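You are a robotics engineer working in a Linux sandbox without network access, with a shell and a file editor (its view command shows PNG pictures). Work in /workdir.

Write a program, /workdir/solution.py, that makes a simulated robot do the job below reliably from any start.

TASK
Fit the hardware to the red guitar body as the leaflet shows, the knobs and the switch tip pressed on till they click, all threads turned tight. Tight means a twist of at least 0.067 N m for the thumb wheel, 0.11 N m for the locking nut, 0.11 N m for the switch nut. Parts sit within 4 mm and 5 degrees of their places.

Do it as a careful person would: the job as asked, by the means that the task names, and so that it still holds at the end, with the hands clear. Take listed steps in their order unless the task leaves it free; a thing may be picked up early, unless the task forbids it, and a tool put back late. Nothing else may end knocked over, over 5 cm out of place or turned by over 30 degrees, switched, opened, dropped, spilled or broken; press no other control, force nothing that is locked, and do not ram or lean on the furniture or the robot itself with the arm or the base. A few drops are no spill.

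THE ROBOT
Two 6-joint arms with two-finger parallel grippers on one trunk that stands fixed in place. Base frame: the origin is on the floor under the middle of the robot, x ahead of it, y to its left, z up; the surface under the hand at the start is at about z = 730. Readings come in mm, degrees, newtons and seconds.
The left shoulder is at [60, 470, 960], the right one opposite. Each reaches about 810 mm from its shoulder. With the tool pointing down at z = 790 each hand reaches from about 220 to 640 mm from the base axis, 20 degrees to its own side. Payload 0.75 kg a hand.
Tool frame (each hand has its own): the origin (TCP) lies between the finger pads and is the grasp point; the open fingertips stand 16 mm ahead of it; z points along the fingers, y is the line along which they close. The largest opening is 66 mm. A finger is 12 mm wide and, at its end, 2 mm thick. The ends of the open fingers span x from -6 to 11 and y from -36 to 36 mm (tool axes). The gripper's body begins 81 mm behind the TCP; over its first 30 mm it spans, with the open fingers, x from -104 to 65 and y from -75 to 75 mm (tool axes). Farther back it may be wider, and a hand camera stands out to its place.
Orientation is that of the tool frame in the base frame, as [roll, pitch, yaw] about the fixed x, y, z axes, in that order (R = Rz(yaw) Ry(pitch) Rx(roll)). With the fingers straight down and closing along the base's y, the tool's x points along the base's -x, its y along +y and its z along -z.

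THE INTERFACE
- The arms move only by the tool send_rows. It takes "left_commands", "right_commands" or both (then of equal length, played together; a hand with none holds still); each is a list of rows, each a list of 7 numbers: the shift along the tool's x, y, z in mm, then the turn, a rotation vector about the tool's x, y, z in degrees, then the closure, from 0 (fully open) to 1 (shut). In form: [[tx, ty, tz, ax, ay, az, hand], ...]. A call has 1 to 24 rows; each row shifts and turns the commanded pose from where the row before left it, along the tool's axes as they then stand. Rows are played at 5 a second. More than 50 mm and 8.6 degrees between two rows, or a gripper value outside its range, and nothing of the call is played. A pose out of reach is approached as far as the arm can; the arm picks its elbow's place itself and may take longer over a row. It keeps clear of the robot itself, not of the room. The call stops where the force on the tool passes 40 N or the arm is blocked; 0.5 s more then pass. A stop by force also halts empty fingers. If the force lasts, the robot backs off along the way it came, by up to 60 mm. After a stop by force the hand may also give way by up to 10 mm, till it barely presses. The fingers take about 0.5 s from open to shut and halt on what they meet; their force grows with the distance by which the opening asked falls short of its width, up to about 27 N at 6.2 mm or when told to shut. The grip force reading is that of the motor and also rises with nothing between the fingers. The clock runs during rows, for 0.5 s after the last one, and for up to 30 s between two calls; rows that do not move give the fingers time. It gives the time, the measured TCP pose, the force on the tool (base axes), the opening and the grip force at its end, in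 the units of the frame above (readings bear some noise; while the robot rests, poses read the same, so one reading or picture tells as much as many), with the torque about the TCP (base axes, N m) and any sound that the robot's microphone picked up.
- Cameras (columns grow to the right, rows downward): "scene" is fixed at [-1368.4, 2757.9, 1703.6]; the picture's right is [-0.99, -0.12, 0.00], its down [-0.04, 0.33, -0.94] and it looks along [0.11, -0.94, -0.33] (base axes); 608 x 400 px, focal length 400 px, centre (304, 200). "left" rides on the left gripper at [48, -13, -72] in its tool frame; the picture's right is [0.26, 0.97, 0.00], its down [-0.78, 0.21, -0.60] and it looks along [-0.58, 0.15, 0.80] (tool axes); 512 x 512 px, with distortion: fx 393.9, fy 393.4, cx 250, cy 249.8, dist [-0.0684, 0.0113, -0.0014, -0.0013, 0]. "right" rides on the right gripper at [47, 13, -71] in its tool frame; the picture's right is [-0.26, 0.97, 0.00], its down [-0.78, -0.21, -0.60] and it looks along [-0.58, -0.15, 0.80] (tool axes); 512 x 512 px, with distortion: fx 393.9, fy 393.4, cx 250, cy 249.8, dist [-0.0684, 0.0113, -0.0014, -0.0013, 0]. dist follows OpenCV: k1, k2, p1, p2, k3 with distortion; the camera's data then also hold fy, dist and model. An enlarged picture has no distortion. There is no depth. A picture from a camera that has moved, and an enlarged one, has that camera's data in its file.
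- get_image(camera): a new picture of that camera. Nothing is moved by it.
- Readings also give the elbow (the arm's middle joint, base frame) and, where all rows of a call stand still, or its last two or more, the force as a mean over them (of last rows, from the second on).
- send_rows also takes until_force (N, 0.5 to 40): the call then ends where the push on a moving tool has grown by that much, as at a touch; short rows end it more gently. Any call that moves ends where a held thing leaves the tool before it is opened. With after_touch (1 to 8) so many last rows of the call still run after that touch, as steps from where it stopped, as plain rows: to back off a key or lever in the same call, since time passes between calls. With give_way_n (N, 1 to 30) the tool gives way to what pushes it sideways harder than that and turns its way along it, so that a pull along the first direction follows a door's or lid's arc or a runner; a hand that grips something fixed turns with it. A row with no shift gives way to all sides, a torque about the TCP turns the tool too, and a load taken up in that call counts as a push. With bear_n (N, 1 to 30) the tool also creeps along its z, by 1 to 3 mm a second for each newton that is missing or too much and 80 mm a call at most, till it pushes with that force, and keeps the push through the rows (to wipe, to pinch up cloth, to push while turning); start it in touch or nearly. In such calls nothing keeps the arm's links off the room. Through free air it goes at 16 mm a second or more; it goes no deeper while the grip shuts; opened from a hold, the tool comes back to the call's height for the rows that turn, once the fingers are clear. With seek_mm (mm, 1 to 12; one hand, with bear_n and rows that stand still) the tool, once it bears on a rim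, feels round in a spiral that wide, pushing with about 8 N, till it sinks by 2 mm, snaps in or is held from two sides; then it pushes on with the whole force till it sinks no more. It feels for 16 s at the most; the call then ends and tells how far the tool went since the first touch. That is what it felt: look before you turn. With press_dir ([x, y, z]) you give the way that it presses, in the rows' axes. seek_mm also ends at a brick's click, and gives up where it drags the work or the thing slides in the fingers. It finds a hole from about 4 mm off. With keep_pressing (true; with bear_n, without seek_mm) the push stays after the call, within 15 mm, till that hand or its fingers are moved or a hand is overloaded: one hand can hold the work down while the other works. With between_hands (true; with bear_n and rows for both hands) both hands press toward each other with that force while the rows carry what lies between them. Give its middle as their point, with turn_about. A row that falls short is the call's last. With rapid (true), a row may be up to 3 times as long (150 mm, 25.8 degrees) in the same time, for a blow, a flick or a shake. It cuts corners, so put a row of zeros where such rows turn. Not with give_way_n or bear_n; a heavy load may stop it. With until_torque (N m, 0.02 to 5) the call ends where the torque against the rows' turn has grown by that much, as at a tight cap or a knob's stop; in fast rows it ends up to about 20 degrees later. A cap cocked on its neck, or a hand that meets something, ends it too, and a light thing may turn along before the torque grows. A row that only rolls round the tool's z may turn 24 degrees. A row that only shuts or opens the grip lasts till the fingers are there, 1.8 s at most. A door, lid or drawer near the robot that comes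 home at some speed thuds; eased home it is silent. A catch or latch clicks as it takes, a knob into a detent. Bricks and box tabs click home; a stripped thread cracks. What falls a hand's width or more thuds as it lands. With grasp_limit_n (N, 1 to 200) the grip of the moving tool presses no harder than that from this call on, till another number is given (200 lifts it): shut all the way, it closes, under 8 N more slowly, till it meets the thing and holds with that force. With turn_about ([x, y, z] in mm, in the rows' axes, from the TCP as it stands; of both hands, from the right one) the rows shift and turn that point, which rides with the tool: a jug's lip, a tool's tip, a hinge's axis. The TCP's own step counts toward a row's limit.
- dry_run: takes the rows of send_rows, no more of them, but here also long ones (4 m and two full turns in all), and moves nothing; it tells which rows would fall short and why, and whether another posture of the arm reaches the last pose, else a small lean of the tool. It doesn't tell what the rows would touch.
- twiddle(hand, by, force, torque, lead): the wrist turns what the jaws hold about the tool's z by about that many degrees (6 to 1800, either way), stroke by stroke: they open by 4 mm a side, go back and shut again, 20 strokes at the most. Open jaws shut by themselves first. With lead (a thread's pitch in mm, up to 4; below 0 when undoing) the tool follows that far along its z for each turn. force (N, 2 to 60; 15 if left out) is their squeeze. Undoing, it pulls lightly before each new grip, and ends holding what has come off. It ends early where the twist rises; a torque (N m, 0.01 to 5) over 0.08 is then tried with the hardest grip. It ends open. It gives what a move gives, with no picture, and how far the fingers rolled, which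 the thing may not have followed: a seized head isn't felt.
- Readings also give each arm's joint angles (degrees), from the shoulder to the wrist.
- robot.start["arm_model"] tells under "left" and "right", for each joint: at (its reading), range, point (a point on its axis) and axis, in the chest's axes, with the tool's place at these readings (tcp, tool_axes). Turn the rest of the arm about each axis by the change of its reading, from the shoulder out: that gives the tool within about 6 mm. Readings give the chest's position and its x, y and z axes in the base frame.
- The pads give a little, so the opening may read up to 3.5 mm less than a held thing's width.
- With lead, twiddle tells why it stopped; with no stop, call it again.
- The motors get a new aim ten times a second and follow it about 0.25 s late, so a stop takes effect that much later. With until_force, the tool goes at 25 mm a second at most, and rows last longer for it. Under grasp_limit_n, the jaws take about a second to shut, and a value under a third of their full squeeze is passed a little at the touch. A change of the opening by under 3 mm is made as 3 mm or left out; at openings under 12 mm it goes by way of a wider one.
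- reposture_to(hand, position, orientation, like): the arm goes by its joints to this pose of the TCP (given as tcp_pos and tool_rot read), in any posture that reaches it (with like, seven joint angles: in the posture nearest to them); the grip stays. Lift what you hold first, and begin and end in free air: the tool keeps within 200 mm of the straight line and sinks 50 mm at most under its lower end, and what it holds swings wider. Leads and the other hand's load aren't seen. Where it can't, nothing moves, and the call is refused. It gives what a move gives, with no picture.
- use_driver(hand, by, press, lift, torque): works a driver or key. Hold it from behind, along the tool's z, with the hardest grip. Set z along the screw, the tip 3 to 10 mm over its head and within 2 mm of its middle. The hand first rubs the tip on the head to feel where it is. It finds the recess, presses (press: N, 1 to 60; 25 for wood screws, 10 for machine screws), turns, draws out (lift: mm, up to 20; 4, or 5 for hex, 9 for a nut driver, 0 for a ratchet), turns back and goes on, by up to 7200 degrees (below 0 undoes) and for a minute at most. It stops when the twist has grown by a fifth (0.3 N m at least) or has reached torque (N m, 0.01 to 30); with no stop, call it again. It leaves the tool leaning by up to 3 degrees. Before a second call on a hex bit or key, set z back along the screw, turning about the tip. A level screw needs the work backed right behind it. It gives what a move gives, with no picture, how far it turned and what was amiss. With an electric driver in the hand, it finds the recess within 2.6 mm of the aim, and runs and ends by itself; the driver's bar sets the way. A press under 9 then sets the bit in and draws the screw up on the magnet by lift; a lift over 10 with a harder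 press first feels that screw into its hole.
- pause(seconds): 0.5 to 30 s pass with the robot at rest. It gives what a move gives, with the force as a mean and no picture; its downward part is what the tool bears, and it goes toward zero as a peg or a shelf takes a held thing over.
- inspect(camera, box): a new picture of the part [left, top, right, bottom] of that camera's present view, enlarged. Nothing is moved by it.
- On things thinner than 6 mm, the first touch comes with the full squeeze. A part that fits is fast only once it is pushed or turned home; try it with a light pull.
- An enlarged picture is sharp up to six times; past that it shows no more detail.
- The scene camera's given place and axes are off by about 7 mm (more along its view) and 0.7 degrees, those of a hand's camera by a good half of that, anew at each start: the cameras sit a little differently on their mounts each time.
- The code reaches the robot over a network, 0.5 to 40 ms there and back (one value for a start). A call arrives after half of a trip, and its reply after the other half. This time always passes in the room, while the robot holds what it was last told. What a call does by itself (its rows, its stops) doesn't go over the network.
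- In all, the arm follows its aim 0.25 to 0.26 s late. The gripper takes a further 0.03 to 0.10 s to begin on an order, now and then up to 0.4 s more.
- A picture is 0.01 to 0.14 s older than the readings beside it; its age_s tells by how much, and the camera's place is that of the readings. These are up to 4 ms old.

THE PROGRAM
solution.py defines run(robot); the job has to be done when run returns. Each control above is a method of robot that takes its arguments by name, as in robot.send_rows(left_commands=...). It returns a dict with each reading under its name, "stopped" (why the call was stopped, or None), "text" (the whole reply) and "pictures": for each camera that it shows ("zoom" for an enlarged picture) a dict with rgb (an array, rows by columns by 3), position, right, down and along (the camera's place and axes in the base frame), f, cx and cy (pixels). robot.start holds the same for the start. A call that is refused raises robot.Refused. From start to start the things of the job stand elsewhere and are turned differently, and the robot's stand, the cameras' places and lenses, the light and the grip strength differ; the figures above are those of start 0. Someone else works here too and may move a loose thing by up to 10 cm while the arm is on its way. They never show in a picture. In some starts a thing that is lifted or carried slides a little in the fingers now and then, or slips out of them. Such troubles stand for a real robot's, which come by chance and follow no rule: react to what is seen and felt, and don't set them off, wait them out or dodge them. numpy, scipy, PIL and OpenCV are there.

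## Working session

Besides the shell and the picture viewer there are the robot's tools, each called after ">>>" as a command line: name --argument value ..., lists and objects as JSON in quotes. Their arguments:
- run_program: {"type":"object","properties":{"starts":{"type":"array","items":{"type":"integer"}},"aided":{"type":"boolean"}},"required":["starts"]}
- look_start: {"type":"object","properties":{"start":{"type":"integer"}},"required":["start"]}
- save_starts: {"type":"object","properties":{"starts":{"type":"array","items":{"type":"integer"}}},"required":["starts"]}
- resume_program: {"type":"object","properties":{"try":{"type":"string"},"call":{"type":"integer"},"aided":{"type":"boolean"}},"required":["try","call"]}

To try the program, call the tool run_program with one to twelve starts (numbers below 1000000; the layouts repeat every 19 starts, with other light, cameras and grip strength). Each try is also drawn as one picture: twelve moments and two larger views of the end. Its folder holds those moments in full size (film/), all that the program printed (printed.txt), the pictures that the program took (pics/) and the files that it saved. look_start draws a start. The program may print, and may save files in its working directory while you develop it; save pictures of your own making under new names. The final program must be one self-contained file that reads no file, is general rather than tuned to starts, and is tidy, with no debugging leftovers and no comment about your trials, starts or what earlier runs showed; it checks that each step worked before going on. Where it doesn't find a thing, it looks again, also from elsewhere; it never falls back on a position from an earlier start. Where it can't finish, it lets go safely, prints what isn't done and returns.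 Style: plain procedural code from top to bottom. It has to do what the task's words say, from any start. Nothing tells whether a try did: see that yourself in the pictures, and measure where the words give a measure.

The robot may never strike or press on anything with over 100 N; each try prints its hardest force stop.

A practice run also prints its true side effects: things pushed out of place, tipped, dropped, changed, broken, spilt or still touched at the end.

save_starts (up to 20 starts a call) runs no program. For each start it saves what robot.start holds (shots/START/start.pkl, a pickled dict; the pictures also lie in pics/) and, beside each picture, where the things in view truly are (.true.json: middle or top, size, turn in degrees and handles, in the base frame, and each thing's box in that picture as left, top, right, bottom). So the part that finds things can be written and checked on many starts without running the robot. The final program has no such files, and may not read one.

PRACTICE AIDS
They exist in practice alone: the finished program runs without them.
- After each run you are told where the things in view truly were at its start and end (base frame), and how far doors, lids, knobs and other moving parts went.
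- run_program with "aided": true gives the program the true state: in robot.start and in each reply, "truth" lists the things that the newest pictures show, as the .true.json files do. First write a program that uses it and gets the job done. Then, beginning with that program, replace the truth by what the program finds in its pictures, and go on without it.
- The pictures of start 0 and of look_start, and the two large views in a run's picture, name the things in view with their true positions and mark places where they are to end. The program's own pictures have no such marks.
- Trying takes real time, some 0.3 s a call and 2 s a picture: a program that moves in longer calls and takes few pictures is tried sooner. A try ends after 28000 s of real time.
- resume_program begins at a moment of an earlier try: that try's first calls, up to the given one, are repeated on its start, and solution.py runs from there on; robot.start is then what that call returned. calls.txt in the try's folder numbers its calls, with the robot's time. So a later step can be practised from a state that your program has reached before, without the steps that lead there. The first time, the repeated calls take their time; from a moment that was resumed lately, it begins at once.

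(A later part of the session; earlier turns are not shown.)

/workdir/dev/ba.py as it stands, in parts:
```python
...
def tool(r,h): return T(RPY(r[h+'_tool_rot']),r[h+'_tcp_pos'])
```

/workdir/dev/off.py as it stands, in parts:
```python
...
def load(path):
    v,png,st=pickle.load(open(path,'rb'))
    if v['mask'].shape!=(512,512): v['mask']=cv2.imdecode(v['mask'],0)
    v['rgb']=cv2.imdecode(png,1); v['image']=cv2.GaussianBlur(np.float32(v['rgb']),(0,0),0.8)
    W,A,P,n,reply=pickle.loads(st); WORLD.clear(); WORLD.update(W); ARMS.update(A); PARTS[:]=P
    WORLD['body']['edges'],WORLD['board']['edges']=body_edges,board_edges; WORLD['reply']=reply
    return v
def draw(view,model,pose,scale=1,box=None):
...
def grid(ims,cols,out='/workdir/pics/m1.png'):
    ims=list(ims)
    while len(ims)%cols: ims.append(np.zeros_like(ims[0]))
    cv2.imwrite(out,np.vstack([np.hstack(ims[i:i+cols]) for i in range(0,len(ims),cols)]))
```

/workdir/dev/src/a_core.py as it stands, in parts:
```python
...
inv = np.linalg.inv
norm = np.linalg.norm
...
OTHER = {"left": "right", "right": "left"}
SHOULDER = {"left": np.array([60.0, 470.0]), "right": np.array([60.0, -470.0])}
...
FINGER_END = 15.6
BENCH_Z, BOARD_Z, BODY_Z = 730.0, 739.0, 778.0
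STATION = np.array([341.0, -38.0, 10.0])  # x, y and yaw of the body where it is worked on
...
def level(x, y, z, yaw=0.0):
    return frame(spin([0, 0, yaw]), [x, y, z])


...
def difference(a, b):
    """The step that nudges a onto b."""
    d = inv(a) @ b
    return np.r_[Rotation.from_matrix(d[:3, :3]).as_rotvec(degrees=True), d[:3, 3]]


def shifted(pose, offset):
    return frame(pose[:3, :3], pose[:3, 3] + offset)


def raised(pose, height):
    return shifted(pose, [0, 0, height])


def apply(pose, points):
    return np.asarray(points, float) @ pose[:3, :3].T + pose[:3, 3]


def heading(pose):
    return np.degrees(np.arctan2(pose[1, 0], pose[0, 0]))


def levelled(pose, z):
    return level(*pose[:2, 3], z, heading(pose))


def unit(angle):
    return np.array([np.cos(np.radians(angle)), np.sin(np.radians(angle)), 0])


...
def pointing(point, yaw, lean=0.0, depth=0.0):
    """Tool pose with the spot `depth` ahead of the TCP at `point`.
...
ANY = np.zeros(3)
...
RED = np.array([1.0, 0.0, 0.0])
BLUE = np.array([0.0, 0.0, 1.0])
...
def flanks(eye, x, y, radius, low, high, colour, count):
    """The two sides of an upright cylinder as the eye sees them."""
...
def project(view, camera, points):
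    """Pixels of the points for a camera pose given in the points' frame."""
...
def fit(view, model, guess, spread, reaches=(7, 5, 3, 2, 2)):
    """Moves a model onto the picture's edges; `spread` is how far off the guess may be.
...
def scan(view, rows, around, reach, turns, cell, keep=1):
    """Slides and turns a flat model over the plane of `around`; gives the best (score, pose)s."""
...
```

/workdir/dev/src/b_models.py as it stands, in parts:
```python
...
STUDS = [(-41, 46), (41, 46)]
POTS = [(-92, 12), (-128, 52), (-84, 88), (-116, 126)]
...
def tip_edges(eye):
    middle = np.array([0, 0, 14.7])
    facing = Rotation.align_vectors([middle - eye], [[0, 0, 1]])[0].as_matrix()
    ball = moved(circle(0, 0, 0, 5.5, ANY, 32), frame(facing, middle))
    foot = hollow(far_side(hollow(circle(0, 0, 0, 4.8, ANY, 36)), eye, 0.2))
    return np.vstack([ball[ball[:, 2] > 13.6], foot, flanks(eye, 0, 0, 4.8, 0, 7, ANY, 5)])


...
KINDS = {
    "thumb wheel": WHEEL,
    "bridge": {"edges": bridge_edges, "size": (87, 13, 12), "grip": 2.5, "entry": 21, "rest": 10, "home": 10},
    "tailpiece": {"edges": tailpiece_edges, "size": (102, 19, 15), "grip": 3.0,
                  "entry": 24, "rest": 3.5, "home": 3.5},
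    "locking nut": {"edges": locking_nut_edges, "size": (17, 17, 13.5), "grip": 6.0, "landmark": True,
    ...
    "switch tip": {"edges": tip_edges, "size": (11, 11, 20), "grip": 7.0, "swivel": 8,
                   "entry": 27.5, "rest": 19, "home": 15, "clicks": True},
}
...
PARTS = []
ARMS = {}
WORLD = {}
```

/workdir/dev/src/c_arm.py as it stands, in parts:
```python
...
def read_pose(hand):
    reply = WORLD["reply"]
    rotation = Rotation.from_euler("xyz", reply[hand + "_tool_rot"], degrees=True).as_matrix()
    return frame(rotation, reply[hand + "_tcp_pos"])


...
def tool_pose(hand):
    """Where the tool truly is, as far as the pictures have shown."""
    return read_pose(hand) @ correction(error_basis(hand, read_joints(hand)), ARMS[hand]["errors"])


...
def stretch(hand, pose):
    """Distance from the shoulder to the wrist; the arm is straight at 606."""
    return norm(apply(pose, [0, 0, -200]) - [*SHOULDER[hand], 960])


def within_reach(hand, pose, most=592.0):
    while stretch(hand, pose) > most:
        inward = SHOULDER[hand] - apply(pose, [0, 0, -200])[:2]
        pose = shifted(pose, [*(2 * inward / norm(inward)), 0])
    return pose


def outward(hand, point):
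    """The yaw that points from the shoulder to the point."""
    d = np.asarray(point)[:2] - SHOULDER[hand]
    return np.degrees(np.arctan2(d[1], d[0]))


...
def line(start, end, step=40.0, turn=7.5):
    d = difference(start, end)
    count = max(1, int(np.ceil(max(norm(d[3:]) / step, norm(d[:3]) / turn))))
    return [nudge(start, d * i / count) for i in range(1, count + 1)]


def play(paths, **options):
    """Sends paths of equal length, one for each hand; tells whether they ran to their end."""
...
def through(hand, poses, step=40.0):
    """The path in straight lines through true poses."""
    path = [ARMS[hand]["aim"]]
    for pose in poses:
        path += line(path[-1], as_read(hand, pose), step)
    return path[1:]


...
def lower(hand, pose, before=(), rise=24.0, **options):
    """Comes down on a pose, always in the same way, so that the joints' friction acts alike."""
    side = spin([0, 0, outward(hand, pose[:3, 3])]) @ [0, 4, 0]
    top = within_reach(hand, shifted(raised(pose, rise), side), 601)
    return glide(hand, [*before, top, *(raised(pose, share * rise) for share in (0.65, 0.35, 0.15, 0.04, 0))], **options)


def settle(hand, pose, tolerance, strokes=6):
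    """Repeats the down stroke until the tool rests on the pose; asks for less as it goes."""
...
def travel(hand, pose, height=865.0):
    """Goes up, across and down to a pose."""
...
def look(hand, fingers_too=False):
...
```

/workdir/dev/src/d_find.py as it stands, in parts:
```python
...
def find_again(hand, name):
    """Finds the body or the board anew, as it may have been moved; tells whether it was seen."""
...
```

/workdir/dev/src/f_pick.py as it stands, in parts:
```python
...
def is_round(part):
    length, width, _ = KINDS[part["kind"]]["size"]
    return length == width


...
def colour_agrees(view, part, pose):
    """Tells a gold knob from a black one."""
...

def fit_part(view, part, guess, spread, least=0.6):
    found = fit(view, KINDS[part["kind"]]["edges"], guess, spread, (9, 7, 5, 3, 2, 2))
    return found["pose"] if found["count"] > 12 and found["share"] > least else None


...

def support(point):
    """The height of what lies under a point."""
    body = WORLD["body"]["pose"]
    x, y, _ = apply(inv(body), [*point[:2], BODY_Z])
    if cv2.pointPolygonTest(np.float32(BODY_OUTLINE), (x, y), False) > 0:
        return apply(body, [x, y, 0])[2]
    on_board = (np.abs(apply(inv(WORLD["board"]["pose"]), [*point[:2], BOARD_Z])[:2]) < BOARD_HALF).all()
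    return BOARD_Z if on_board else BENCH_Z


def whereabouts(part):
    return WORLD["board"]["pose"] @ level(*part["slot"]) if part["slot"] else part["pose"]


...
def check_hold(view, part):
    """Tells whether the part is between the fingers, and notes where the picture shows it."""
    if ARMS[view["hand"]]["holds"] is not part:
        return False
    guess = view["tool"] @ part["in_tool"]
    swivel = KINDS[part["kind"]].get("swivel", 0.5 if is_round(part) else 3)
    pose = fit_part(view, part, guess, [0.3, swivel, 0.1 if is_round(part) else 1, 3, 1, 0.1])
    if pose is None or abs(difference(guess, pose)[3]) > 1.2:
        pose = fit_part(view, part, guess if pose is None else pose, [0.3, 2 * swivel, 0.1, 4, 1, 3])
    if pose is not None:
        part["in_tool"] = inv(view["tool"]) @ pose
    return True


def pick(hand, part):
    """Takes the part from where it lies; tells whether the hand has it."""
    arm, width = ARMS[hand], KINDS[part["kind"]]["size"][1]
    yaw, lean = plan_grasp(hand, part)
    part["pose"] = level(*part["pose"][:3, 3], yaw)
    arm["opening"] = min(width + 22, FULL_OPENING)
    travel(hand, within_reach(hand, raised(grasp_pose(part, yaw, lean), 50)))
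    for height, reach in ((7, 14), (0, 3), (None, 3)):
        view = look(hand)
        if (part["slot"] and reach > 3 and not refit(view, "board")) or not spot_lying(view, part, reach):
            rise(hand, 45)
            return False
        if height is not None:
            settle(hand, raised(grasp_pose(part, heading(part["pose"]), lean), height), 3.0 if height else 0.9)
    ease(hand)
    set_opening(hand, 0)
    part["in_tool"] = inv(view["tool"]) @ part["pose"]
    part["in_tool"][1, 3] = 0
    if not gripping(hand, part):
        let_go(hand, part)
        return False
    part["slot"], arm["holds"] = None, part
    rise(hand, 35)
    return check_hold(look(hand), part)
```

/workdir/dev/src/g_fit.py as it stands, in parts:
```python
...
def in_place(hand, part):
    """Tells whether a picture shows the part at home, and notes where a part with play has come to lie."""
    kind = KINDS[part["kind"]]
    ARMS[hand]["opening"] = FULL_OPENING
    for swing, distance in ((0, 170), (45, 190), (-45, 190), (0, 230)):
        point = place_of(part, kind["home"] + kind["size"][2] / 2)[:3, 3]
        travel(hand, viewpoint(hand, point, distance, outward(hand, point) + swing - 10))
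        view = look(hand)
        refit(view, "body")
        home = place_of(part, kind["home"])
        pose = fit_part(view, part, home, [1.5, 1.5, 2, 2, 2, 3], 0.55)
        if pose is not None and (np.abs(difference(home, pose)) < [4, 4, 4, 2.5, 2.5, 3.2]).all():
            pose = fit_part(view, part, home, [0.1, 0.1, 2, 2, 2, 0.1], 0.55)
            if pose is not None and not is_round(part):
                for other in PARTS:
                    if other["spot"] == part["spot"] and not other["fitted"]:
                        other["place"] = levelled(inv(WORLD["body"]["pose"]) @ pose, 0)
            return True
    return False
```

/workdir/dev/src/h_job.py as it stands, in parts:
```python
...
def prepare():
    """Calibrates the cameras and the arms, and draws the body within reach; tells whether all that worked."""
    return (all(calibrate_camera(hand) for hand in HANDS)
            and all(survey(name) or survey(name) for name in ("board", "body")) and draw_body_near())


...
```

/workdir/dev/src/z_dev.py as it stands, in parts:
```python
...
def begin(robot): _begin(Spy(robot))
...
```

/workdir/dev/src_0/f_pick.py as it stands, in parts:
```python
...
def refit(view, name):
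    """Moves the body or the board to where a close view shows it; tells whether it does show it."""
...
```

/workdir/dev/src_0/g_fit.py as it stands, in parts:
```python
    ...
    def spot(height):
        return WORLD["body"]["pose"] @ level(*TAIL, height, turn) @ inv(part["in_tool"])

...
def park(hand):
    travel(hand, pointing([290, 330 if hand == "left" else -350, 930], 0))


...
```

View /workdir/pics/m1.png

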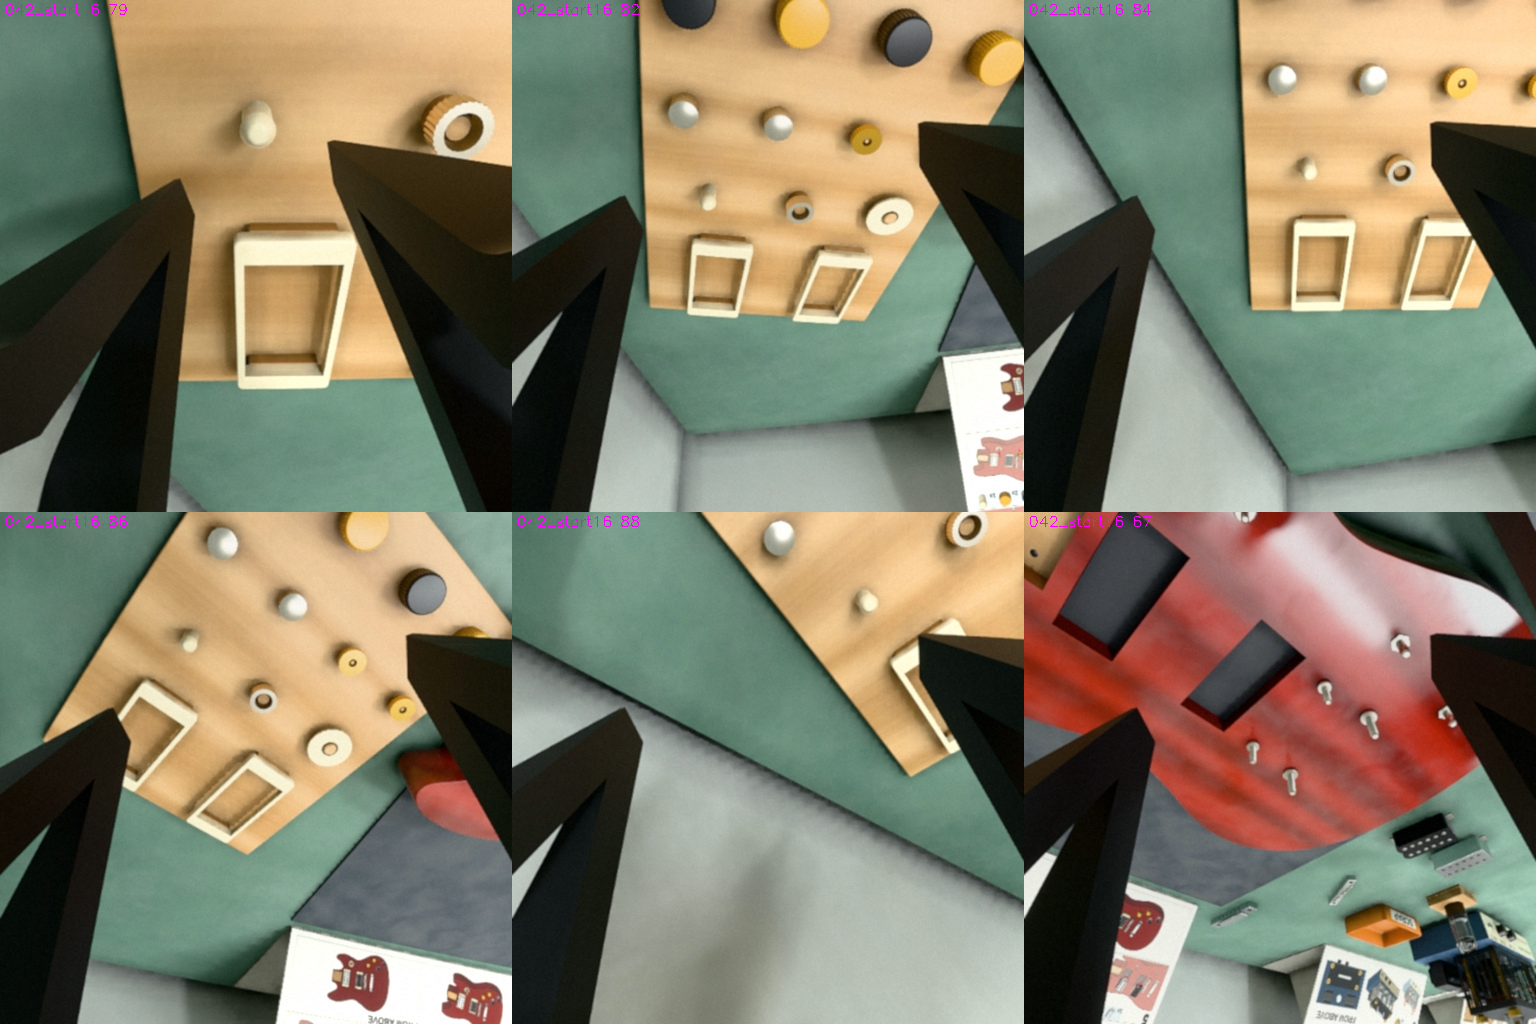

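```bash
cd /workdir/dev; cat > o14.py <<'EOF'
from off import *
T=[('042_start16',79,(423.8,-483.5,739.3)),('042_start16',84,(425.5,-483.2,739)),('042_start16',86,(425,-483,739)),('042_start7',80,(570.6,-496.2,737.8)),('042_start7',84,(570.2,-496.1,737.8)),('042_start4',81,None),('042_start4',85,None),('042_start7',88,'h'),('042_start7',92,'h'),('042_start4',93,'h'),('042_start4',91,'h'),('042_start7',114,(262,-147.5,794.7))]
import glob
print(sorted(glob.glob('../runs/042_start4/v0*'))[-12:])
for name,col in (('any',ANY),('blue',BLUE),('b-r',np.array([-1,0,1.])),('b-.6r',np.array([-.8,0,1.3])),('gb-r',np.array([-1.5,.8,1.0]))):
    def M(eye):
        r=tip_edges(eye); r[:,9:]=col; return r
    ims=[]; out=[]
    for run,n,p in T:
        try: v=load('../runs/%s/v%04d.pkl'%(run,n))
        except Exception: continue
        P=v['tool']@PARTS[16]['in_tool'] if p=='h' else PARTS[16]['pose'] if p is None else level(*p)
        f=fit(v,M,P,[.1,.1,.1,3,3,.1],(7,5,3,2,2)); out.append('%.2f(%.1f,%.1f)'%(f['share'],*difference(P,f['pose'])[3:5]))
        u=project(v,v['camera'],apply(P,[0,0,10])).astype(int); ims.append(draw(v,M,f['pose'],3,(u[0]-42,u[1]-50,u[0]+42,u[1]+50)))
    print(name,*out)
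    if name=='b-.6r': grid(ims,6)
EOF
python3 o14.py
```

```text
['../runs/042_start4/v0071.pkl', '../runs/042_start4/v0073.pkl', '../runs/042_start4/v0076.pkl', '../runs/042_start4/v0079.pkl', '../runs/042_start4/v0081.pkl', '../runs/042_start4/v0083.pkl', '../runs/042_start4/v0085.pkl', '../runs/042_start4/v0089.pkl', '../runs/042_start4/v0091.pkl', '../runs/042_start4/v0093.pkl', '../runs/042_start4/v0108.pkl', '../runs/042_start4/v0110.pkl']
any 0.46(0.1,0.0) 0.54(1.4,-0.1) 0.47(0.4,0.5) 0.98(0.0,-0.0) 0.89(0.0,0.1) 1.00(-0.9,-0.4) 0.89(-0.0,-0.1) 0.71(-0.8,-0.6) 0.81(-0.0,0.1) 0.91(-0.1,-0.0) 0.78(-0.0,-0.1) 0.87(-0.1,0.1)
blue 0.41(-0.1,-0.0) 0.61(1.3,-0.1) 0.57(0.5,0.6) 0.96(0.0,-0.0) 0.91(0.0,0.0) 1.00(-0.9,-0.4) 0.85(-0.0,-0.1) 0.48(-0.8,-0.6) 0.76(-0.0,0.1) 0.77(-0.0,-0.0) 0.39(0.0,0.0) 0.39(-0.3,0.2)
b-r 0.28(-1.7,-0.4) 0.80(-5.3,-0.8) 0.85(-4.8,-0.4) 0.74(-0.1,0.1) 0.76(-0.1,-0.2) 0.91(-1.3,-0.4) 0.70(-0.1,-0.2) 0.95(-0.8,-0.2) 0.90(0.0,0.3) 1.00(-0.1,-0.0) 0.70(0.0,-0.0) 0.35(-0.3,0.3)
b-.6r 0.43(-0.1,-0.1) 0.57(1.4,-0.3) 0.51(0.8,0.7) 0.91(-0.0,0.0) 0.93(0.0,-0.0) 1.00(-1.0,-0.4) 0.85(-0.0,-0.1) 0.76(-0.7,-0.4) 0.91(0.0,0.2) 0.87(-0.1,-0.0) 0.52(-0.1,-0.2) 0.35(-1.6,-0.8)
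gb-r 0.45(-0.3,-0.3) 0.59(1.4,-0.7) 0.45(0.0,0.2) 0.91(-0.0,0.0) 0.87(-0.0,-0.0) 0.98(-1.1,-0.4) 0.87(-0.0,-0.1) 0.86(-0.7,-0.2) 0.86(0.0,0.3) 1.00(-0.1,-0.0) 0.78(-0.1,-0.1) 0.35(-1.6,-0.4)
```

View /workdir/pics/m1.png

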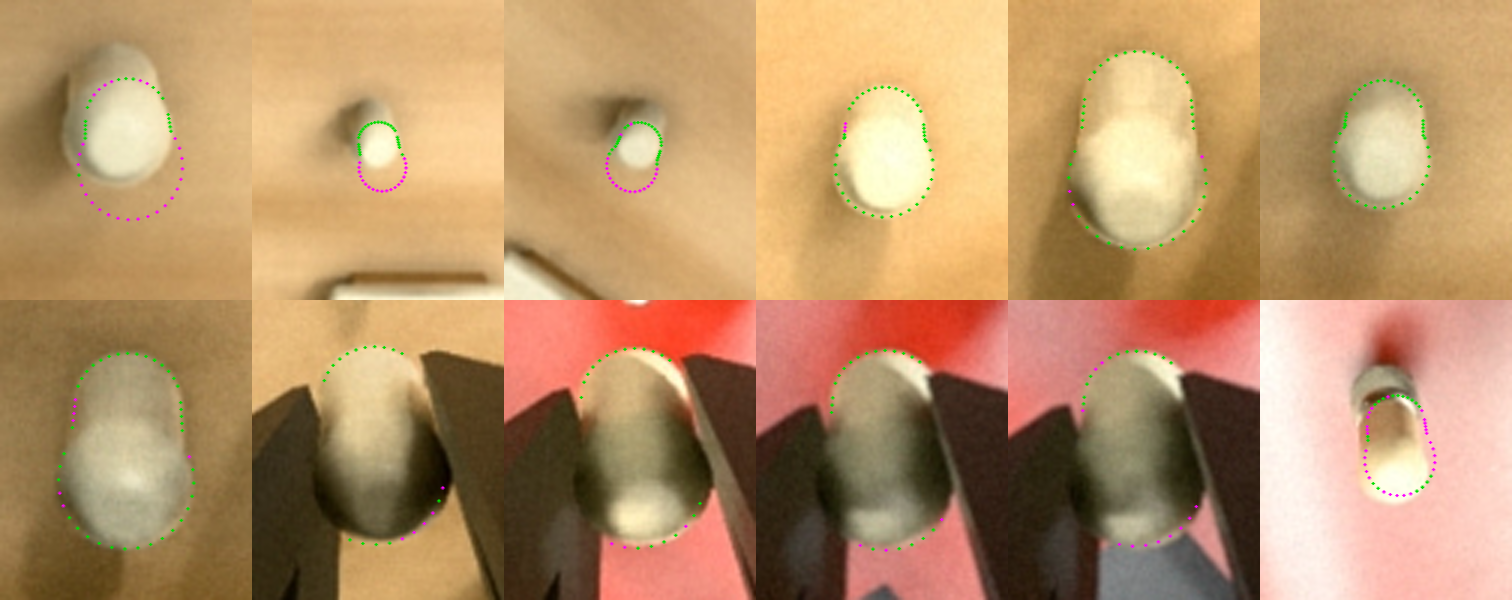

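```bash
cd /workdir/dev; python3 - <<'EOF'
p='src/b_models.py'; s=open(p).read()
s=s.replace('''    return np.vstack([ball[ball[:, 2] > 13.6], foot, flanks(eye, 0, 0, 4.8, 0, 7, ANY, 5)])
''','''    rows = np.vstack([ball[ball[:, 2] > 13.6], foot, flanks(eye, 0, 0, 4.8, 0, 7, ANY, 5)])
    rows[::2, 9:] = BLUE - RED
    return rows
''')
s=s.replace('"entry": 27.5, "rest": 19, "home": 15,','"entry": 27.5, "rest": 21.5, "home": 15.5,')
open(p,'w').write(s)
p='src/f_pick.py'; s=open(p).read()
a=s.index('def fit_part'); b=s.index('def support')
s=s[:a]+'''def fit_part(view, part, guesses, spread, least=0.6):
    """The best pose that fits the part's edges from any of the guesses, or None."""
    fits = [fit(view, KINDS[part["kind"]]["edges"], guess, spread, (9, 7, 5, 3, 2, 2)) for guess in guesses]
    best = max(fits, key=lambda found: found["share"] * (found["count"] > 12))
    return best["pose"] if best["count"] > 12 and best["share"] > least else None


def spot_lying(view, part, reach):
    """Finds the part near where it was last seen."""
    guesses = [part["pose"]]
    if reach:
        rows = KINDS[part["kind"]]["edges"](apply(inv(part["pose"]), view["camera"][:3, 3]))
        guesses += [pose for _, pose in scan(view, rows, part["pose"], reach, [0] if is_round(part) else range(-6, 7, 2), 1.0, 2)]
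    pose = fit_part(view, part, guesses, [0.1, 0.1, 0.1 if is_round(part) else 3, 3, 3, 0.1], 0.55)
    if pose is None or not colour_agrees(view, part, pose):
        return False
    part["pose"] = levelled(pose, part["pose"][2, 3])
    return True


'''+s[b:]
s=s.replace('''fit_part(view, part, guess, [0.3, swivel''','''fit_part(view, part, [guess], [0.3, swivel''').replace('fit_part(view, part, guess if pose is None else pose,','fit_part(view, part, [guess if pose is None else pose],')
s=s.replace('''    for height, reach in ((7, 14), (0, 3), (None, 3)):
        view = look(hand)
        if (part["slot"] and reach > 3 and not refit(view, "board")) or not spot_lying(view, part, reach):
''','''    for height, reach in ((7, 14), (0, 0), (None, 0)):
        view = look(hand)
        board_stands = not (part["slot"] and reach) or refit(view, "board")
        if reach:
            part["pose"] = level(*whereabouts(part)[:3, 3], yaw)
        if not board_stands or not spot_lying(view, part, reach):
''')
open(p,'w').write(s)
p='src/g_fit.py'; s=open(p).read()
s=s.replace('fit_part(view, part, home, [1.5','fit_part(view, part, [home], [1.5').replace('fit_part(view, part, home, [0.1','fit_part(view, part, [home], [0.1')
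open(p,'w').write(s)
EOF
cat > src/e_body.py <<'EOF'


# ------------------------------------------------------------------ drawing the body within reach

def shoving(hand, point, yaw, pulling):
    """The pose and lean with which the shut fingers bear on a wall, leaning no more than they have to."""
    lean = -8 if pulling else 20
    while lean < 46 and stretch(hand, pointing(point, yaw, lean, FINGER_END)) > 585:
        lean += 1
    return pointing(point, yaw, lean, FINGER_END) @ level(-8.3 if pulling else 1.6, 0, 0), lean


def shove(hand, spot, pulling, goal):
    """Sets the shut fingers before a wall of the body and takes that spot to its place in the goal pose.

    The arm gives way under the body's friction, sideways most of all, so the aim leads the tool.
    """
    body, arm = WORLD["body"], ARMS[hand]
    start, end = (apply(pose, spot) for pose in (body["pose"], goal))
    back, yaw = unit(heading(body["pose"]) + (0 if pulling else 180)), heading(goal) + 10
    entry = shoving(hand, start + 9 * back, yaw, pulling)[0]
    park(OTHER[hand])
    arm["opening"] = 0
    travel(hand, raised(entry, 50))
    settle(hand, raised(entry, 6 - spot[2]), 2.0)
    lower(hand, entry, rise=6 - spot[2])
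    count, lead = int(norm(end - start) / (25 if pulling else 10)) + 1, np.zeros(3)
    for i in range(count + 1):
        pose, lean = shoving(hand, start + (end - start) * i / count, yaw, pulling)
        side = unit(outward(hand, pose[:3, 3]) + 90)
        give = 2.6e-4 * norm(pose[:2, 3] - SHOULDER[hand]) ** 2 * ((end - start) @ side) / norm(end - start) * side
        give = give - [0, 0, 0.45 * (lean + 8)] if pulling else give / 2
        ahead = (lead + give) * min(1, 62 / norm(lead + give)) * (i > 0)
        if not play({hand: through(hand, [shifted(pose, ahead)], 7 if pulling else 4)}):
            break
        lead += 0.5 * (pose - tool_pose(hand))[:3, 3] * (i > 0)
    body["pose"] = shifted(goal, (tool_pose(hand) - shoving(hand, end, yaw, pulling)[0])[:3, 3])
    clear = shifted(read_pose(hand), 8 * back + [0, 0, 4])
    play({hand: line(arm["aim"], clear, 20) + line(clear, within_reach(hand, raised(clear, 80), 600), 20)})


def draw_body_near():
    """Slides the body to where the right hand stands upright over every thread; tells whether it is there.

    It is pulled by the bridge cavity; a push on the upper bout keeps its horn turned away from the board.
    """
    body = WORLD["body"]
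    body["tilt"] = 1.5
    for _ in range(8):
        here = np.r_[body["pose"][:2, 3], heading(body["pose"])]
        way = STATION - here
        near = max(stretch("right", pointing(apply(body["pose"], [*spot, 30]), 0)) for spot in STUDS + POTS) < 590
        if way[2] > 9 + 0.04 * -way[0] and way[0] > -150:
            turn = min(way[2] + 0.02 * way[0], 14)
            shove("right", (-130, -165, -20), False, body["pose"] @ level(0, 70, 0, turn) @ level(0, -70, 0))
        elif near:
            return True
        else:
            x, y, yaw = here + way * min(1, 120 / norm(way[:2]))
            shove("right", (-43, -32, -9.5), True, level(x, 0 if x > 420 else y, BODY_Z, yaw))
        if not find_again("right", "body"):
            break
    return False
EOF
cat > o14.py <<'EOF'
from off import *
T=[('042_start16',79,(418.8,-483.5,739.3)),('042_start7',80,(572.6,-496.2,737.8)),('042_start7',84,(570.2,-496.1,737.8)),('042_start4',81,None),('042_start4',85,None)]
for run,n,p in T:
    v=load('../runs/%s/v%04d.pkl'%(run,n)); part=PARTS[16]
    if p: part['pose']=level(*p)
    P=part['pose']; rows=tip_edges(apply(inv(P),v['camera'][:3,3]))
    for g in [P]+[q for _,q in scan(v,rows,P,14,[0],1.0,2)]:
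        f=fit(v,tip_edges,g,[.1,.1,.1,3,3,.1],(9,7,5,3,2,2)); print(run,n,g[:2,3],f['pose'][:2,3],f['share'])
EOF
python3 o14.py
cat > x21.py <<'EOF'
def run(robot):
    begin(robot)
    prepare(); find_again("right", "board")
EOF
./build.sh x21.py
```

```text
042_start16 79 [ 418.8 -483.5] [ 419.47 -483.78] 0.7708333333333334
042_start16 79 [ 422.8 -483.5] [ 419.47 -483.78] 0.7708333333333334
042_start16 79 [ 422.8 -493.5] [ 422.79 -493.13] 0.1702127659574468
042_start7 80 [ 572.6 -496.2] [ 570.54 -496.17] 0.8297872340425532
042_start7 80 [ 572.6 -495.2] [ 570.54 -496.18] 0.8297872340425532
042_start7 80 [ 585.6 -508.2] [ 581.24 -505.34] 0.21739130434782608
042_start7 84 [ 570.2 -496.1] [ 570.18 -496.15] 0.7777777777777778
042_start7 84 [ 573.2 -496.1] [ 570.19 -496.15] 0.8
042_start7 84 [ 583.2 -506.1] [ 583.96 -507.  ] 0.2
042_start4 81 [ 490.27 -511.68] [ 489.19 -511.97] 0.8723404255319149
042_start4 81 [ 491.17 -512.77] [ 489.22 -511.95] 0.8297872340425532
042_start4 81 [ 503.15 -523.97] [ 499.88 -521.58] 0.2391304347826087
042_start4 85 [ 488.94 -511.77] [ 488.85 -511.88] 0.8043478260869565
042_start4 85 [ 491.92 -512.05] [ 488.86 -511.88] 0.8478260869565217
042_start4 85 [ 501.91 -523.07] [ 502.02 -522.73] 0.2
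```

>>> run_program --starts '[5,4]' --aided true

```text
start 5: the program ran to its end; ended at 152 s after 76 calls; force stops 1, the hardest at 40 N; side effects: none; picture: runs/043_start5/film.png
truly, at the start (base frame, mm): open-coil pickup middle [412.0, 260.0, 742.0], turned -89.0 degrees; pickup ring middle [603.0, -355.0, 749.0], turned -95.0 degrees; covered pickup middle [499.0, 361.0, 742.0], turned -88.0 degrees; pickup ring middle [594.0, -455.0, 749.0], turned -95.0 degrees; guitar bridge middle [676.0, 246.0, 736.0], turned -94.0 degrees; tailpiece middle [705.0, 339.0, 737.0], turned -115.0 degrees; thumb wheel middle [456.0, -309.0, 749.0], turned -95.0 degrees; locking nut middle [447.0, -420.0, 746.0], turned -95.0 degrees; thumb wheel middle [451.0, -364.0, 749.0], turned -95.0 degrees; locking nut middle [442.0, -476.0, 746.0], turned -95.0 degrees; volume knob middle [396.0, -304.0, 747.0], turned -95.0 degrees; volume knob middle [387.0, -415.0, 747.0], turned -95.0 degrees; tone knob middle [392.0, -359.0, 747.0], turned -95.0 degrees; tone knob middle [382.0, -471.0, 747.0], turned -95.0 degrees; switch nut middle [509.0, -397.0, 751.0], turned -95.0 degrees; switch tip middle [504.0, -462.0, 749.0], turned -95.0 degrees
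truly, at the end (base frame, mm): open-coil pickup middle [412.0, 260.0, 742.0], turned -89.0 degrees; pickup ring middle [603.0, -355.0, 749.0], turned -95.0 degrees; covered pickup middle [499.0, 361.0, 742.0], turned -88.0 degrees; pickup ring middle [594.0, -455.0, 749.0], turned -95.0 degrees; tailpiece middle [705.0, 339.0, 737.0], turned -115.0 degrees; switch washer middle [515.0, -327.0, 748.0], turned -95.0 degrees; thumb wheel middle [456.0, -309.0, 749.0], turned -95.0 degrees; locking nut middle [447.0, -420.0, 746.0], turned -95.0 degrees; thumb wheel middle [451.0, -364.0, 749.0], turned -95.0 degrees; locking nut middle [442.0, -476.0, 746.0], turned -95.0 degrees; volume knob middle [396.0, -304.0, 747.0], turned -95.0 degrees; volume knob middle [387.0, -415.0, 747.0], turned -95.0 degrees; tone knob middle [392.0, -359.0, 747.0], turned -95.0 degrees; tone knob middle [382.0, -471.0, 747.0], turned -95.0 degrees; switch nut middle [509.0, -397.0, 751.0], turned -95.0 degrees; switch tip middle [504.0, -462.0, 749.0], turned -95.0 degrees

start 4: the program ran to its end; ended at 223 s after 114 calls; force stops 0; side effects: none; picture: runs/043_start4/film.png
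truly, at the start (base frame, mm): open-coil pickup middle [418.0, 263.0, 742.0], turned -75.0 degrees; pickup ring middle [621.0, -431.0, 749.0], turned -114.0 degrees; covered pickup middle [460.0, 329.0, 742.0], turned -87.0 degrees; pickup ring middle [581.0, -523.0, 749.0], turned -114.0 degrees; guitar bridge middle [719.0, 266.0, 736.0], turned -71.0 degrees; tailpiece middle [606.0, 302.0, 737.0], turned -98.0 degrees; switch washer middle [546.0, -377.0, 748.0], turned -114.0 degrees; locking nut middle [452.0, -443.0, 746.0], turned -114.0 degrees; thumb wheel middle [475.0, -391.0, 749.0], turned -114.0 degrees; locking nut middle [430.0, -494.0, 746.0], turned -114.0 degrees; volume knob middle [442.0, -316.0, 747.0], turned -114.0 degrees; volume knob middle [397.0, -419.0, 747.0], turned -114.0 degrees; tone knob middle [420.0, -367.0, 747.0], turned -114.0 degrees; tone knob middle [375.0, -470.0, 747.0], turned -114.0 degrees; switch nut middle [518.0, -441.0, 751.0], turned -114.0 degrees; switch tip middle [492.0, -501.0, 749.0], turned -114.0 degrees
truly, at the end (base frame, mm): open-coil pickup middle [418.0, 263.0, 742.0], turned -75.0 degrees; pickup ring middle [621.0, -431.0, 749.0], turned -114.0 degrees; covered pickup middle [460.0, 329.0, 742.0], turned -87.0 degrees; pickup ring middle [581.0, -523.0, 749.0], turned -114.0 degrees; switch washer middle [546.0, -377.0, 748.0], turned -114.0 degrees; locking nut middle [452.0, -443.0, 746.0], turned -114.0 degrees; thumb wheel middle [475.0, -391.0, 749.0], turned -114.0 degrees; locking nut middle [430.0, -494.0, 746.0], turned -114.0 degrees; volume knob middle [442.0, -316.0, 747.0], turned -114.0 degrees; volume knob middle [397.0, -419.0, 747.0], turned -114.0 degrees; tone knob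 middle [420.0, -367.0, 747.0], turned -114.0 degrees; tone knob middle [375.0, -470.0, 747.0], turned -114.0 degrees; switch nut middle [518.0, -441.0, 751.0], turned -114.0 degrees; switch tip middle [492.0, -501.0, 749.0], turned -114.0 degrees; parts board middle [518.0, -441.0, 740.0], turned -114.0 degrees; valve middle [453.0, 475.0, 779.0], turned -90.0 degrees
```

```bash
cd /workdir/runs; for s in 5 4; do echo "--- $s"; sed -n '/= survey body/,$p' 043_start$s/dev.txt | grep -v "^    f\|^  T\|get_image" | cut -c1-150; done
```

```text
--- 5
= survey body -> True calls 24-39 t=73 cpu 3.7
       [556.8    7.27 777.98] 0.0 [-0.05  0.05] 2
#40 78s   l [290.2, 328.3, 932.1] F[0.3, 0.1, 3.8] Mz-0.02 o65.9/0.1  
#41 83s   r [524.8, -27.6, 826.5] F[-2.4, -3.5, 0.5] Mz-0.01 o0.0/24.1  
#42 85s   r [526.9, -24.9, 804.1] F[-4.2, -6.0, 1.9] Mz-0.01 o0.0/24.9  
#43 87s   r [527.2, -22.9, 791.7] F[2.4, 2.2, 2.8] Mz-0.02 o0.0/24.3  
#44 88s   r [522.9, -28.3, 786.5] F[-6.8, -7.9, 1.7] Mz0.02 o0.0/24.4  
#45 91s   r [517.1, -31.1, 787.1] F[8.1, -10.7, 4.3] Mz0.01 o0.0/24.2  
#46 92s   r [497.8, -34.8, 786.8] F[27.4, 10.8, 3.0] Mz-0.05 o0.0/24.5  
#47 94s   r [474.1, -38.7, 786.0] F[22.5, 3.5, -4.6] Mz-0.05 o0.0/24.5  
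#48 95s   r [450.3, -40.6, 785.5] F[23.2, 5.3, 6.8] Mz-0.01 o0.0/24.8  
#49 96s   r [428.5, -43.1, 784.9] F[27.3, 8.8, 4.0] Mz-0.03 o0.0/24.8  
#50 99s   r [435.1, -47.7, 847.2] F[0.1, -0.8, -3.7] Mz0.0 o0.0/24.1  
#51 103s   r [364.0, -103.0, 949.0] F[0.9, 1.5, 3.7] Mz-0.03 o65.9/0.0  
= find_again right body -> True calls 50-52 t=103 cpu 0.8
       [461.33  -9.07 778.24] -4.8 [-0.06  0.06] 3
#53 107s   r [304.9, -166.8, 824.1] F[0.5, 1.6, 4.3] Mz-0.16 o0.0/25.2  
#54 109s   r [303.5, -163.6, 797.6] F[0.5, 1.7, 2.5] Mz-0.12 o0.0/25.8  
#55 111s   r [304.1, -164.2, 772.5] F[0.9, 1.0, 3.6] Mz-0.11 o0.0/26.0  
#56 112s   r [310.7, -168.6, 771.7] F[-5.3, -6.0, 4.9] Mz-0.01 o0.0/25.7  
#57 115s   r [311.1, -169.0, 771.5] F[-23.9, -5.3, 21.2] Mz-0.27 o0.0/26.1  
!58 116s   r [318.6, -171.0, 771.5] F[0.2, 0.1, -0.2] Mz0.07 o0.0/0.0 stopped in row 4 (right hand): the force on the tool passed its limit at 40 N (t
#59 118s   r [307.7, -176.0, 847.9] F[0.5, -0.7, -4.7] Mz0.1 o0.0/0.2  
#60 121s   r [340.2, -83.1, 947.1] F[0.1, 0.9, 3.4] Mz0.0 o65.5/0.1  
= find_again right body -> True calls 59-61 t=121 cpu 0.8
       [466.29  -8.51 778.2 ] -2.8 [-0.14  0.11] 4
#62 126s   r [439.0, -37.1, 828.5] F[-1.3, -1.0, 1.6] Mz-0.04 o0.0/26.3  
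#63 128s   r [440.2, -36.6, 803.8] F[0.0, 0.8, 2.6] Mz-0.03 o0.0/25.8  
#64 130s   r [440.8, -37.6, 797.0] F[-3.1, -2.6, 2.0] Mz-0.03 o0.0/26.5  
#65 133s   r [440.3, -36.3, 788.6] F[-6.9, -7.1, 9.2] Mz0.04 o0.0/25.9  
#66 134s   r [434.2, -38.6, 783.9] F[-6.0, -8.6, 0.2] Mz0.02 o0.0/25.9  
#67 136s   r [425.3, -42.7, 784.0] F[24.8, 12.7, 0.2] Mz-0.06 o0.0/25.8  
#68 138s   r [396.7, -49.7, 784.1] F[23.2, 13.1, -2.3] Mz-0.01 o0.0/26.0  
#69 139s   r [365.0, -54.8, 783.3] F[20.5, 10.2, 0.8] Mz0.03 o0.0/26.4  
#70 140s   r [340.3, -61.2, 782.8] F[18.6, 8.8, 0.7] Mz0.04 o0.0/25.7  
#71 142s   r [319.8, -68.4, 782.8] F[18.2, 10.2, 0.5] Mz0.04 o0.0/25.3  
#72 144s   r [325.2, -75.2, 852.5] F[-0.3, -0.4, -4.6] Mz-0.02 o0.0/26.5  
#73 147s   r [267.3, -133.1, 948.3] F[0.1, 2.0, 3.5] Mz-0.01 o65.9/0.1  
= find_again right body -> True calls 72-74 t=147 cpu 0.8
       [348.75 -31.86 777.33] 4.4 [-1.12  0.04] 5
= draw_body_near -> True calls 39-74 t=147 cpu 2.8
#75 152s   r [382.0, -420.0, 909.2] F[1.2, 0.3, 3.0] Mz0.02 o65.9/0.1  
= find_again right board -> True calls 74-76 t=152 cpu 1.5
       [ 509.68 -396.35  739.34] -4.8 [0.02 0.01] 6
--- 4
= survey body -> True calls 24-39 t=72 cpu 3.6
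       [558.47   6.47 778.32] 0.2 [-0.05 -0.09] 2
#40 77s   l [292.9, 330.7, 932.0] F[0.3, 1.1, 3.5] Mz-0.02 o66.0/0.1  
#41 82s   r [526.8, -27.3, 828.3] F[-4.1, -5.1, 1.5] Mz-0.02 o0.0/24.9  
#42 84s   r [527.1, -24.5, 803.9] F[-3.4, -3.3, 1.6] Mz0.01 o0.0/25.1  
#43 86s   r [526.6, -26.6, 787.3] F[-7.7, -6.9, 1.7] Mz-0.03 o0.0/25.0  
#44 87s   r [525.2, -28.4, 786.8] F[-0.8, -2.6, -0.6] Mz-0.08 o0.0/25.8  
#45 90s   r [518.7, -32.0, 788.7] F[20.4, 3.1, 8.8] Mz-0.07 o0.0/24.6  
#46 92s   r [495.8, -35.9, 788.5] F[15.7, -2.7, 4.3] Mz0.01 o0.0/25.5  
#47 93s   r [478.4, -38.2, 787.9] F[28.1, 10.4, 2.9] Mz-0.08 o0.0/25.3  
#48 94s   r [452.8, -40.8, 787.1] F[20.6, 0.2, 8.3] Mz-0.01 o0.0/25.3  
!49 96s   r [435.1, -40.9, 788.7] F[-9.4, -9.5, 1.4] Mz-0.08 o0.0/25.2 stopped in row 4 (right hand): the arm was blocked (hand on something outside);
#50 98s   r [443.4, -43.7, 855.0] F[1.7, 2.7, -4.2] Mz-0.01 o0.0/25.7  
#51 101s   r [370.7, -99.5, 958.3] F[0.3, 0.4, 3.0] Mz-0.01 o65.8/0.1  
= find_again right body -> True calls 50-52 t=101 cpu 0.6
       [468.6   -6.95 778.9 ] -3.5 [-0.03 -0.06] 3
#53 105s   r [443.4, -33.7, 834.5] F[1.5, 2.0, 3.6] Mz0.04 o0.0/26.3  
#54 107s   r [441.4, -33.9, 799.2] F[2.2, 3.2, 2.3] Mz-0.04 o0.0/26.3  
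#55 109s   r [441.6, -32.9, 789.8] F[-3.8, -3.9, 7.7] Mz0.0 o0.0/26.0  
#56 110s   r [439.6, -34.5, 788.8] F[-8.9, -8.6, 2.3] Mz0.01 o0.0/26.0  
#57 112s   r [428.3, -39.9, 783.8] F[23.0, 10.5, -1.4] Mz-0.06 o0.0/26.1  
#58 114s   r [401.8, -48.0, 784.8] F[23.5, 11.6, 0.0] Mz0.01 o0.0/25.7  
#59 116s   r [367.2, -51.1, 783.9] F[21.0, 12.2, -2.1] Mz-0.01 o0.0/26.0  
#60 117s   r [342.4, -58.2, 783.8] F[19.0, 9.9, -0.3] Mz0.06 o0.0/25.3  
#61 118s   r [320.8, -67.0, 783.8] F[17.6, 10.2, -1.9] Mz0.01 o0.0/26.3  
#62 120s   r [329.2, -71.6, 855.0] F[0.0, 0.6, -4.9] Mz-0.03 o0.0/25.7  
#63 124s   r [266.0, -135.4, 944.7] F[1.3, 1.4, 3.9] Mz0.05 o65.8/0.1  
= find_again right body -> True calls 62-64 t=124 cpu 0.6
       [349.95 -28.65 778.34] 4.4 [-1.25 -0.08] 4
#65 128s   r [330.1, -59.1, 832.5] F[0.6, 1.0, 2.3] Mz0.06 o0.0/25.1  
#66 130s   r [329.6, -59.0, 798.9] F[0.4, 1.0, 2.4] Mz0.03 o0.0/25.9  
#67 132s   r [328.7, -58.5, 788.6] F[0.4, -0.1, 14.2] Mz0.03 o0.0/25.9  
#68 133s   r [328.3, -60.3, 785.8] F[4.2, 5.4, 0.8] Mz0.0 o0.0/25.3  
#69 134s   r [322.0, -73.7, 780.0] F[6.6, 11.5, -1.5] Mz0.01 o0.0/25.9  
#70 136s   r [330.2, -76.2, 851.5] F[-0.1, 0.9, -4.7] Mz-0.02 o0.0/26.2  
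#71 139s   r [266.5, -140.7, 938.2] F[0.5, 1.1, 3.4] Mz0.0 o66.0/0.0  
= find_again right body -> True calls 70-72 t=139 cpu 0.7
       [350.04 -28.64 778.32] 4.4 [-1.2  -0.11] 5
#73 144s   r [329.1, -59.3, 832.7] F[1.2, 1.0, 2.6] Mz0.03 o0.0/25.8  
#74 146s   r [328.9, -58.5, 799.3] F[0.8, 1.0, 2.7] Mz-0.05 o0.0/25.8  
#75 148s   r [328.9, -59.1, 787.8] F[0.1, 0.8, 15.1] Mz0.05 o0.0/25.8  
#76 149s   r [327.9, -61.1, 784.2] F[4.8, 5.4, 4.9] Mz-0.01 o0.0/25.7  
#77 150s   r [322.3, -73.9, 780.0] F[6.2, 10.4, -1.8] Mz-0.02 o0.0/25.9  
#78 151s   r [330.1, -77.2, 851.6] F[0.0, 0.3, -4.6] Mz-0.06 o0.0/25.6  
#79 155s   r [266.4, -140.7, 939.6] F[0.4, 1.6, 3.7] Mz0.02 o66.0/0.1  
= find_again right body -> True calls 78-80 t=155 cpu 0.8
       [350.18 -28.87 778.36] 4.4 [-1.25 -0.1 ] 6
#81 159s   r [329.9, -59.0, 833.2] F[1.2, 2.1, 2.2] Mz0.07 o0.0/25.7  
#82 161s   r [328.9, -59.4, 798.3] F[0.6, 1.3, 2.1] Mz-0.01 o0.0/25.4  
#83 164s   r [329.1, -59.2, 787.5] F[-2.0, -3.9, 12.1] Mz0.05 o0.0/25.5  
#84 165s   r [328.6, -60.7, 785.1] F[5.1, 6.5, 5.7] Mz-0.03 o0.0/25.8  
#85 166s   r [321.9, -74.0, 780.0] F[6.8, 10.9, -2.5] Mz0.01 o0.0/25.9  
#86 167s   r [329.8, -76.6, 851.4] F[-0.4, 0.1, -5.1] Mz-0.07 o0.0/25.9  
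#87 171s   r [266.5, -141.1, 938.9] F[-0.1, 1.0, 3.1] Mz0.01 o66.0/0.0  
= find_again right body -> True calls 86-88 t=171 cpu 0.7
       [350.19 -29.15 777.86] 4.4 [-1.25 -0.02] 7
#89 175s   r [328.4, -59.2, 832.7] F[0.5, 0.4, 2.9] Mz0.05 o0.0/25.4  
#90 177s   r [329.0, -60.0, 797.8] F[0.5, 0.9, 2.4] Mz0.04 o0.0/25.9  
#91 179s   r [329.4, -59.6, 786.8] F[-1.8, -2.6, 11.0] Mz0.08 o0.0/25.6  
#92 180s   r [327.7, -62.6, 782.0] F[6.1, 6.1, 3.0] Mz0.02 o0.0/25.7  
#93 181s   r [322.2, -74.5, 779.8] F[6.4, 10.6, -0.7] Mz0.01 o0.0/25.9  
#94 183s   r [330.2, -78.1, 851.7] F[0.4, 1.1, -4.2] Mz-0.02 o0.0/26.4  
#95 186s   r [265.7, -140.5, 939.4] F[-0.5, 1.1, 3.7] Mz0.02 o65.5/0.1  
= find_again right body -> True calls 94-96 t=186 cpu 0.8
       [349.74 -28.52 778.38] 4.4 [-1.2  -0.12] 8
#97 191s   r [329.3, -59.2, 833.3] F[0.3, 1.9, 3.3] Mz0.04 o0.0/25.7  
#98 193s   r [329.1, -59.2, 798.3] F[-0.1, 0.4, 2.6] Mz0.03 o0.0/26.2  
#99 195s   r [328.0, -60.5, 785.3] F[-1.0, -1.8, 10.2] Mz0.02 o0.0/25.3  
#100 196s   r [327.3, -62.0, 782.9] F[5.4, 5.6, 3.9] Mz-0.04 o0.0/26.1  
#101 197s   r [322.0, -74.4, 779.8] F[6.3, 11.4, -1.3] Mz-0.02 o0.0/25.8  
#102 199s   r [330.2, -77.5, 851.7] F[-0.4, -0.3, -5.1] Mz-0.07 o0.0/26.3  
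#103 202s   r [266.7, -140.2, 942.2] F[0.1, 0.1, 3.9] Mz0.03 o65.5/0.0  
= find_again right body -> True calls 102-104 t=202 cpu 0.8
       [350.1  -28.97 778.25] 4.3 [-1.23  0.01] 9
#105 206s   r [329.2, -60.2, 831.9] F[0.5, 1.6, 2.5] Mz0.04 o0.0/25.8  
#106 209s   r [329.0, -59.7, 797.8] F[0.8, 0.1, 2.3] Mz0.03 o0.0/26.2  
#107 211s   r [329.7, -59.6, 786.9] F[-1.7, -1.4, 12.5] Mz0.02 o0.0/25.9  
#108 212s   r [327.8, -62.5, 781.9] F[6.1, 6.3, 1.4] Mz-0.02 o0.0/26.0  
#109 213s   r [322.1, -73.9, 780.0] F[7.4, 12.6, -1.6] Mz-0.07 o0.0/25.9  
#110 214s   r [329.4, -76.2, 851.1] F[0.5, 0.1, -3.7] Mz-0.07 o0.0/25.8  
#111 218s   r [266.4, -140.2, 940.2] F[0.7, 0.8, 3.0] Mz0.02 o65.8/0.1  
= find_again right body -> True calls 110-112 t=218 cpu 0.9
       [350.03 -29.04 778.32] 4.3 [-1.24 -0.09] 10
= draw_body_near -> False calls 39-112 t=218 cpu 6.7
#113 223s   r [387.2, -442.7, 906.3] F[1.0, 0.3, 2.7] Mz0.06 o65.8/0.1  
= find_again right board -> True calls 112-114 t=223 cpu 1.6
       [ 519.27 -440.84  739.12] -23.5 [-0.02 -0.01] 11
```

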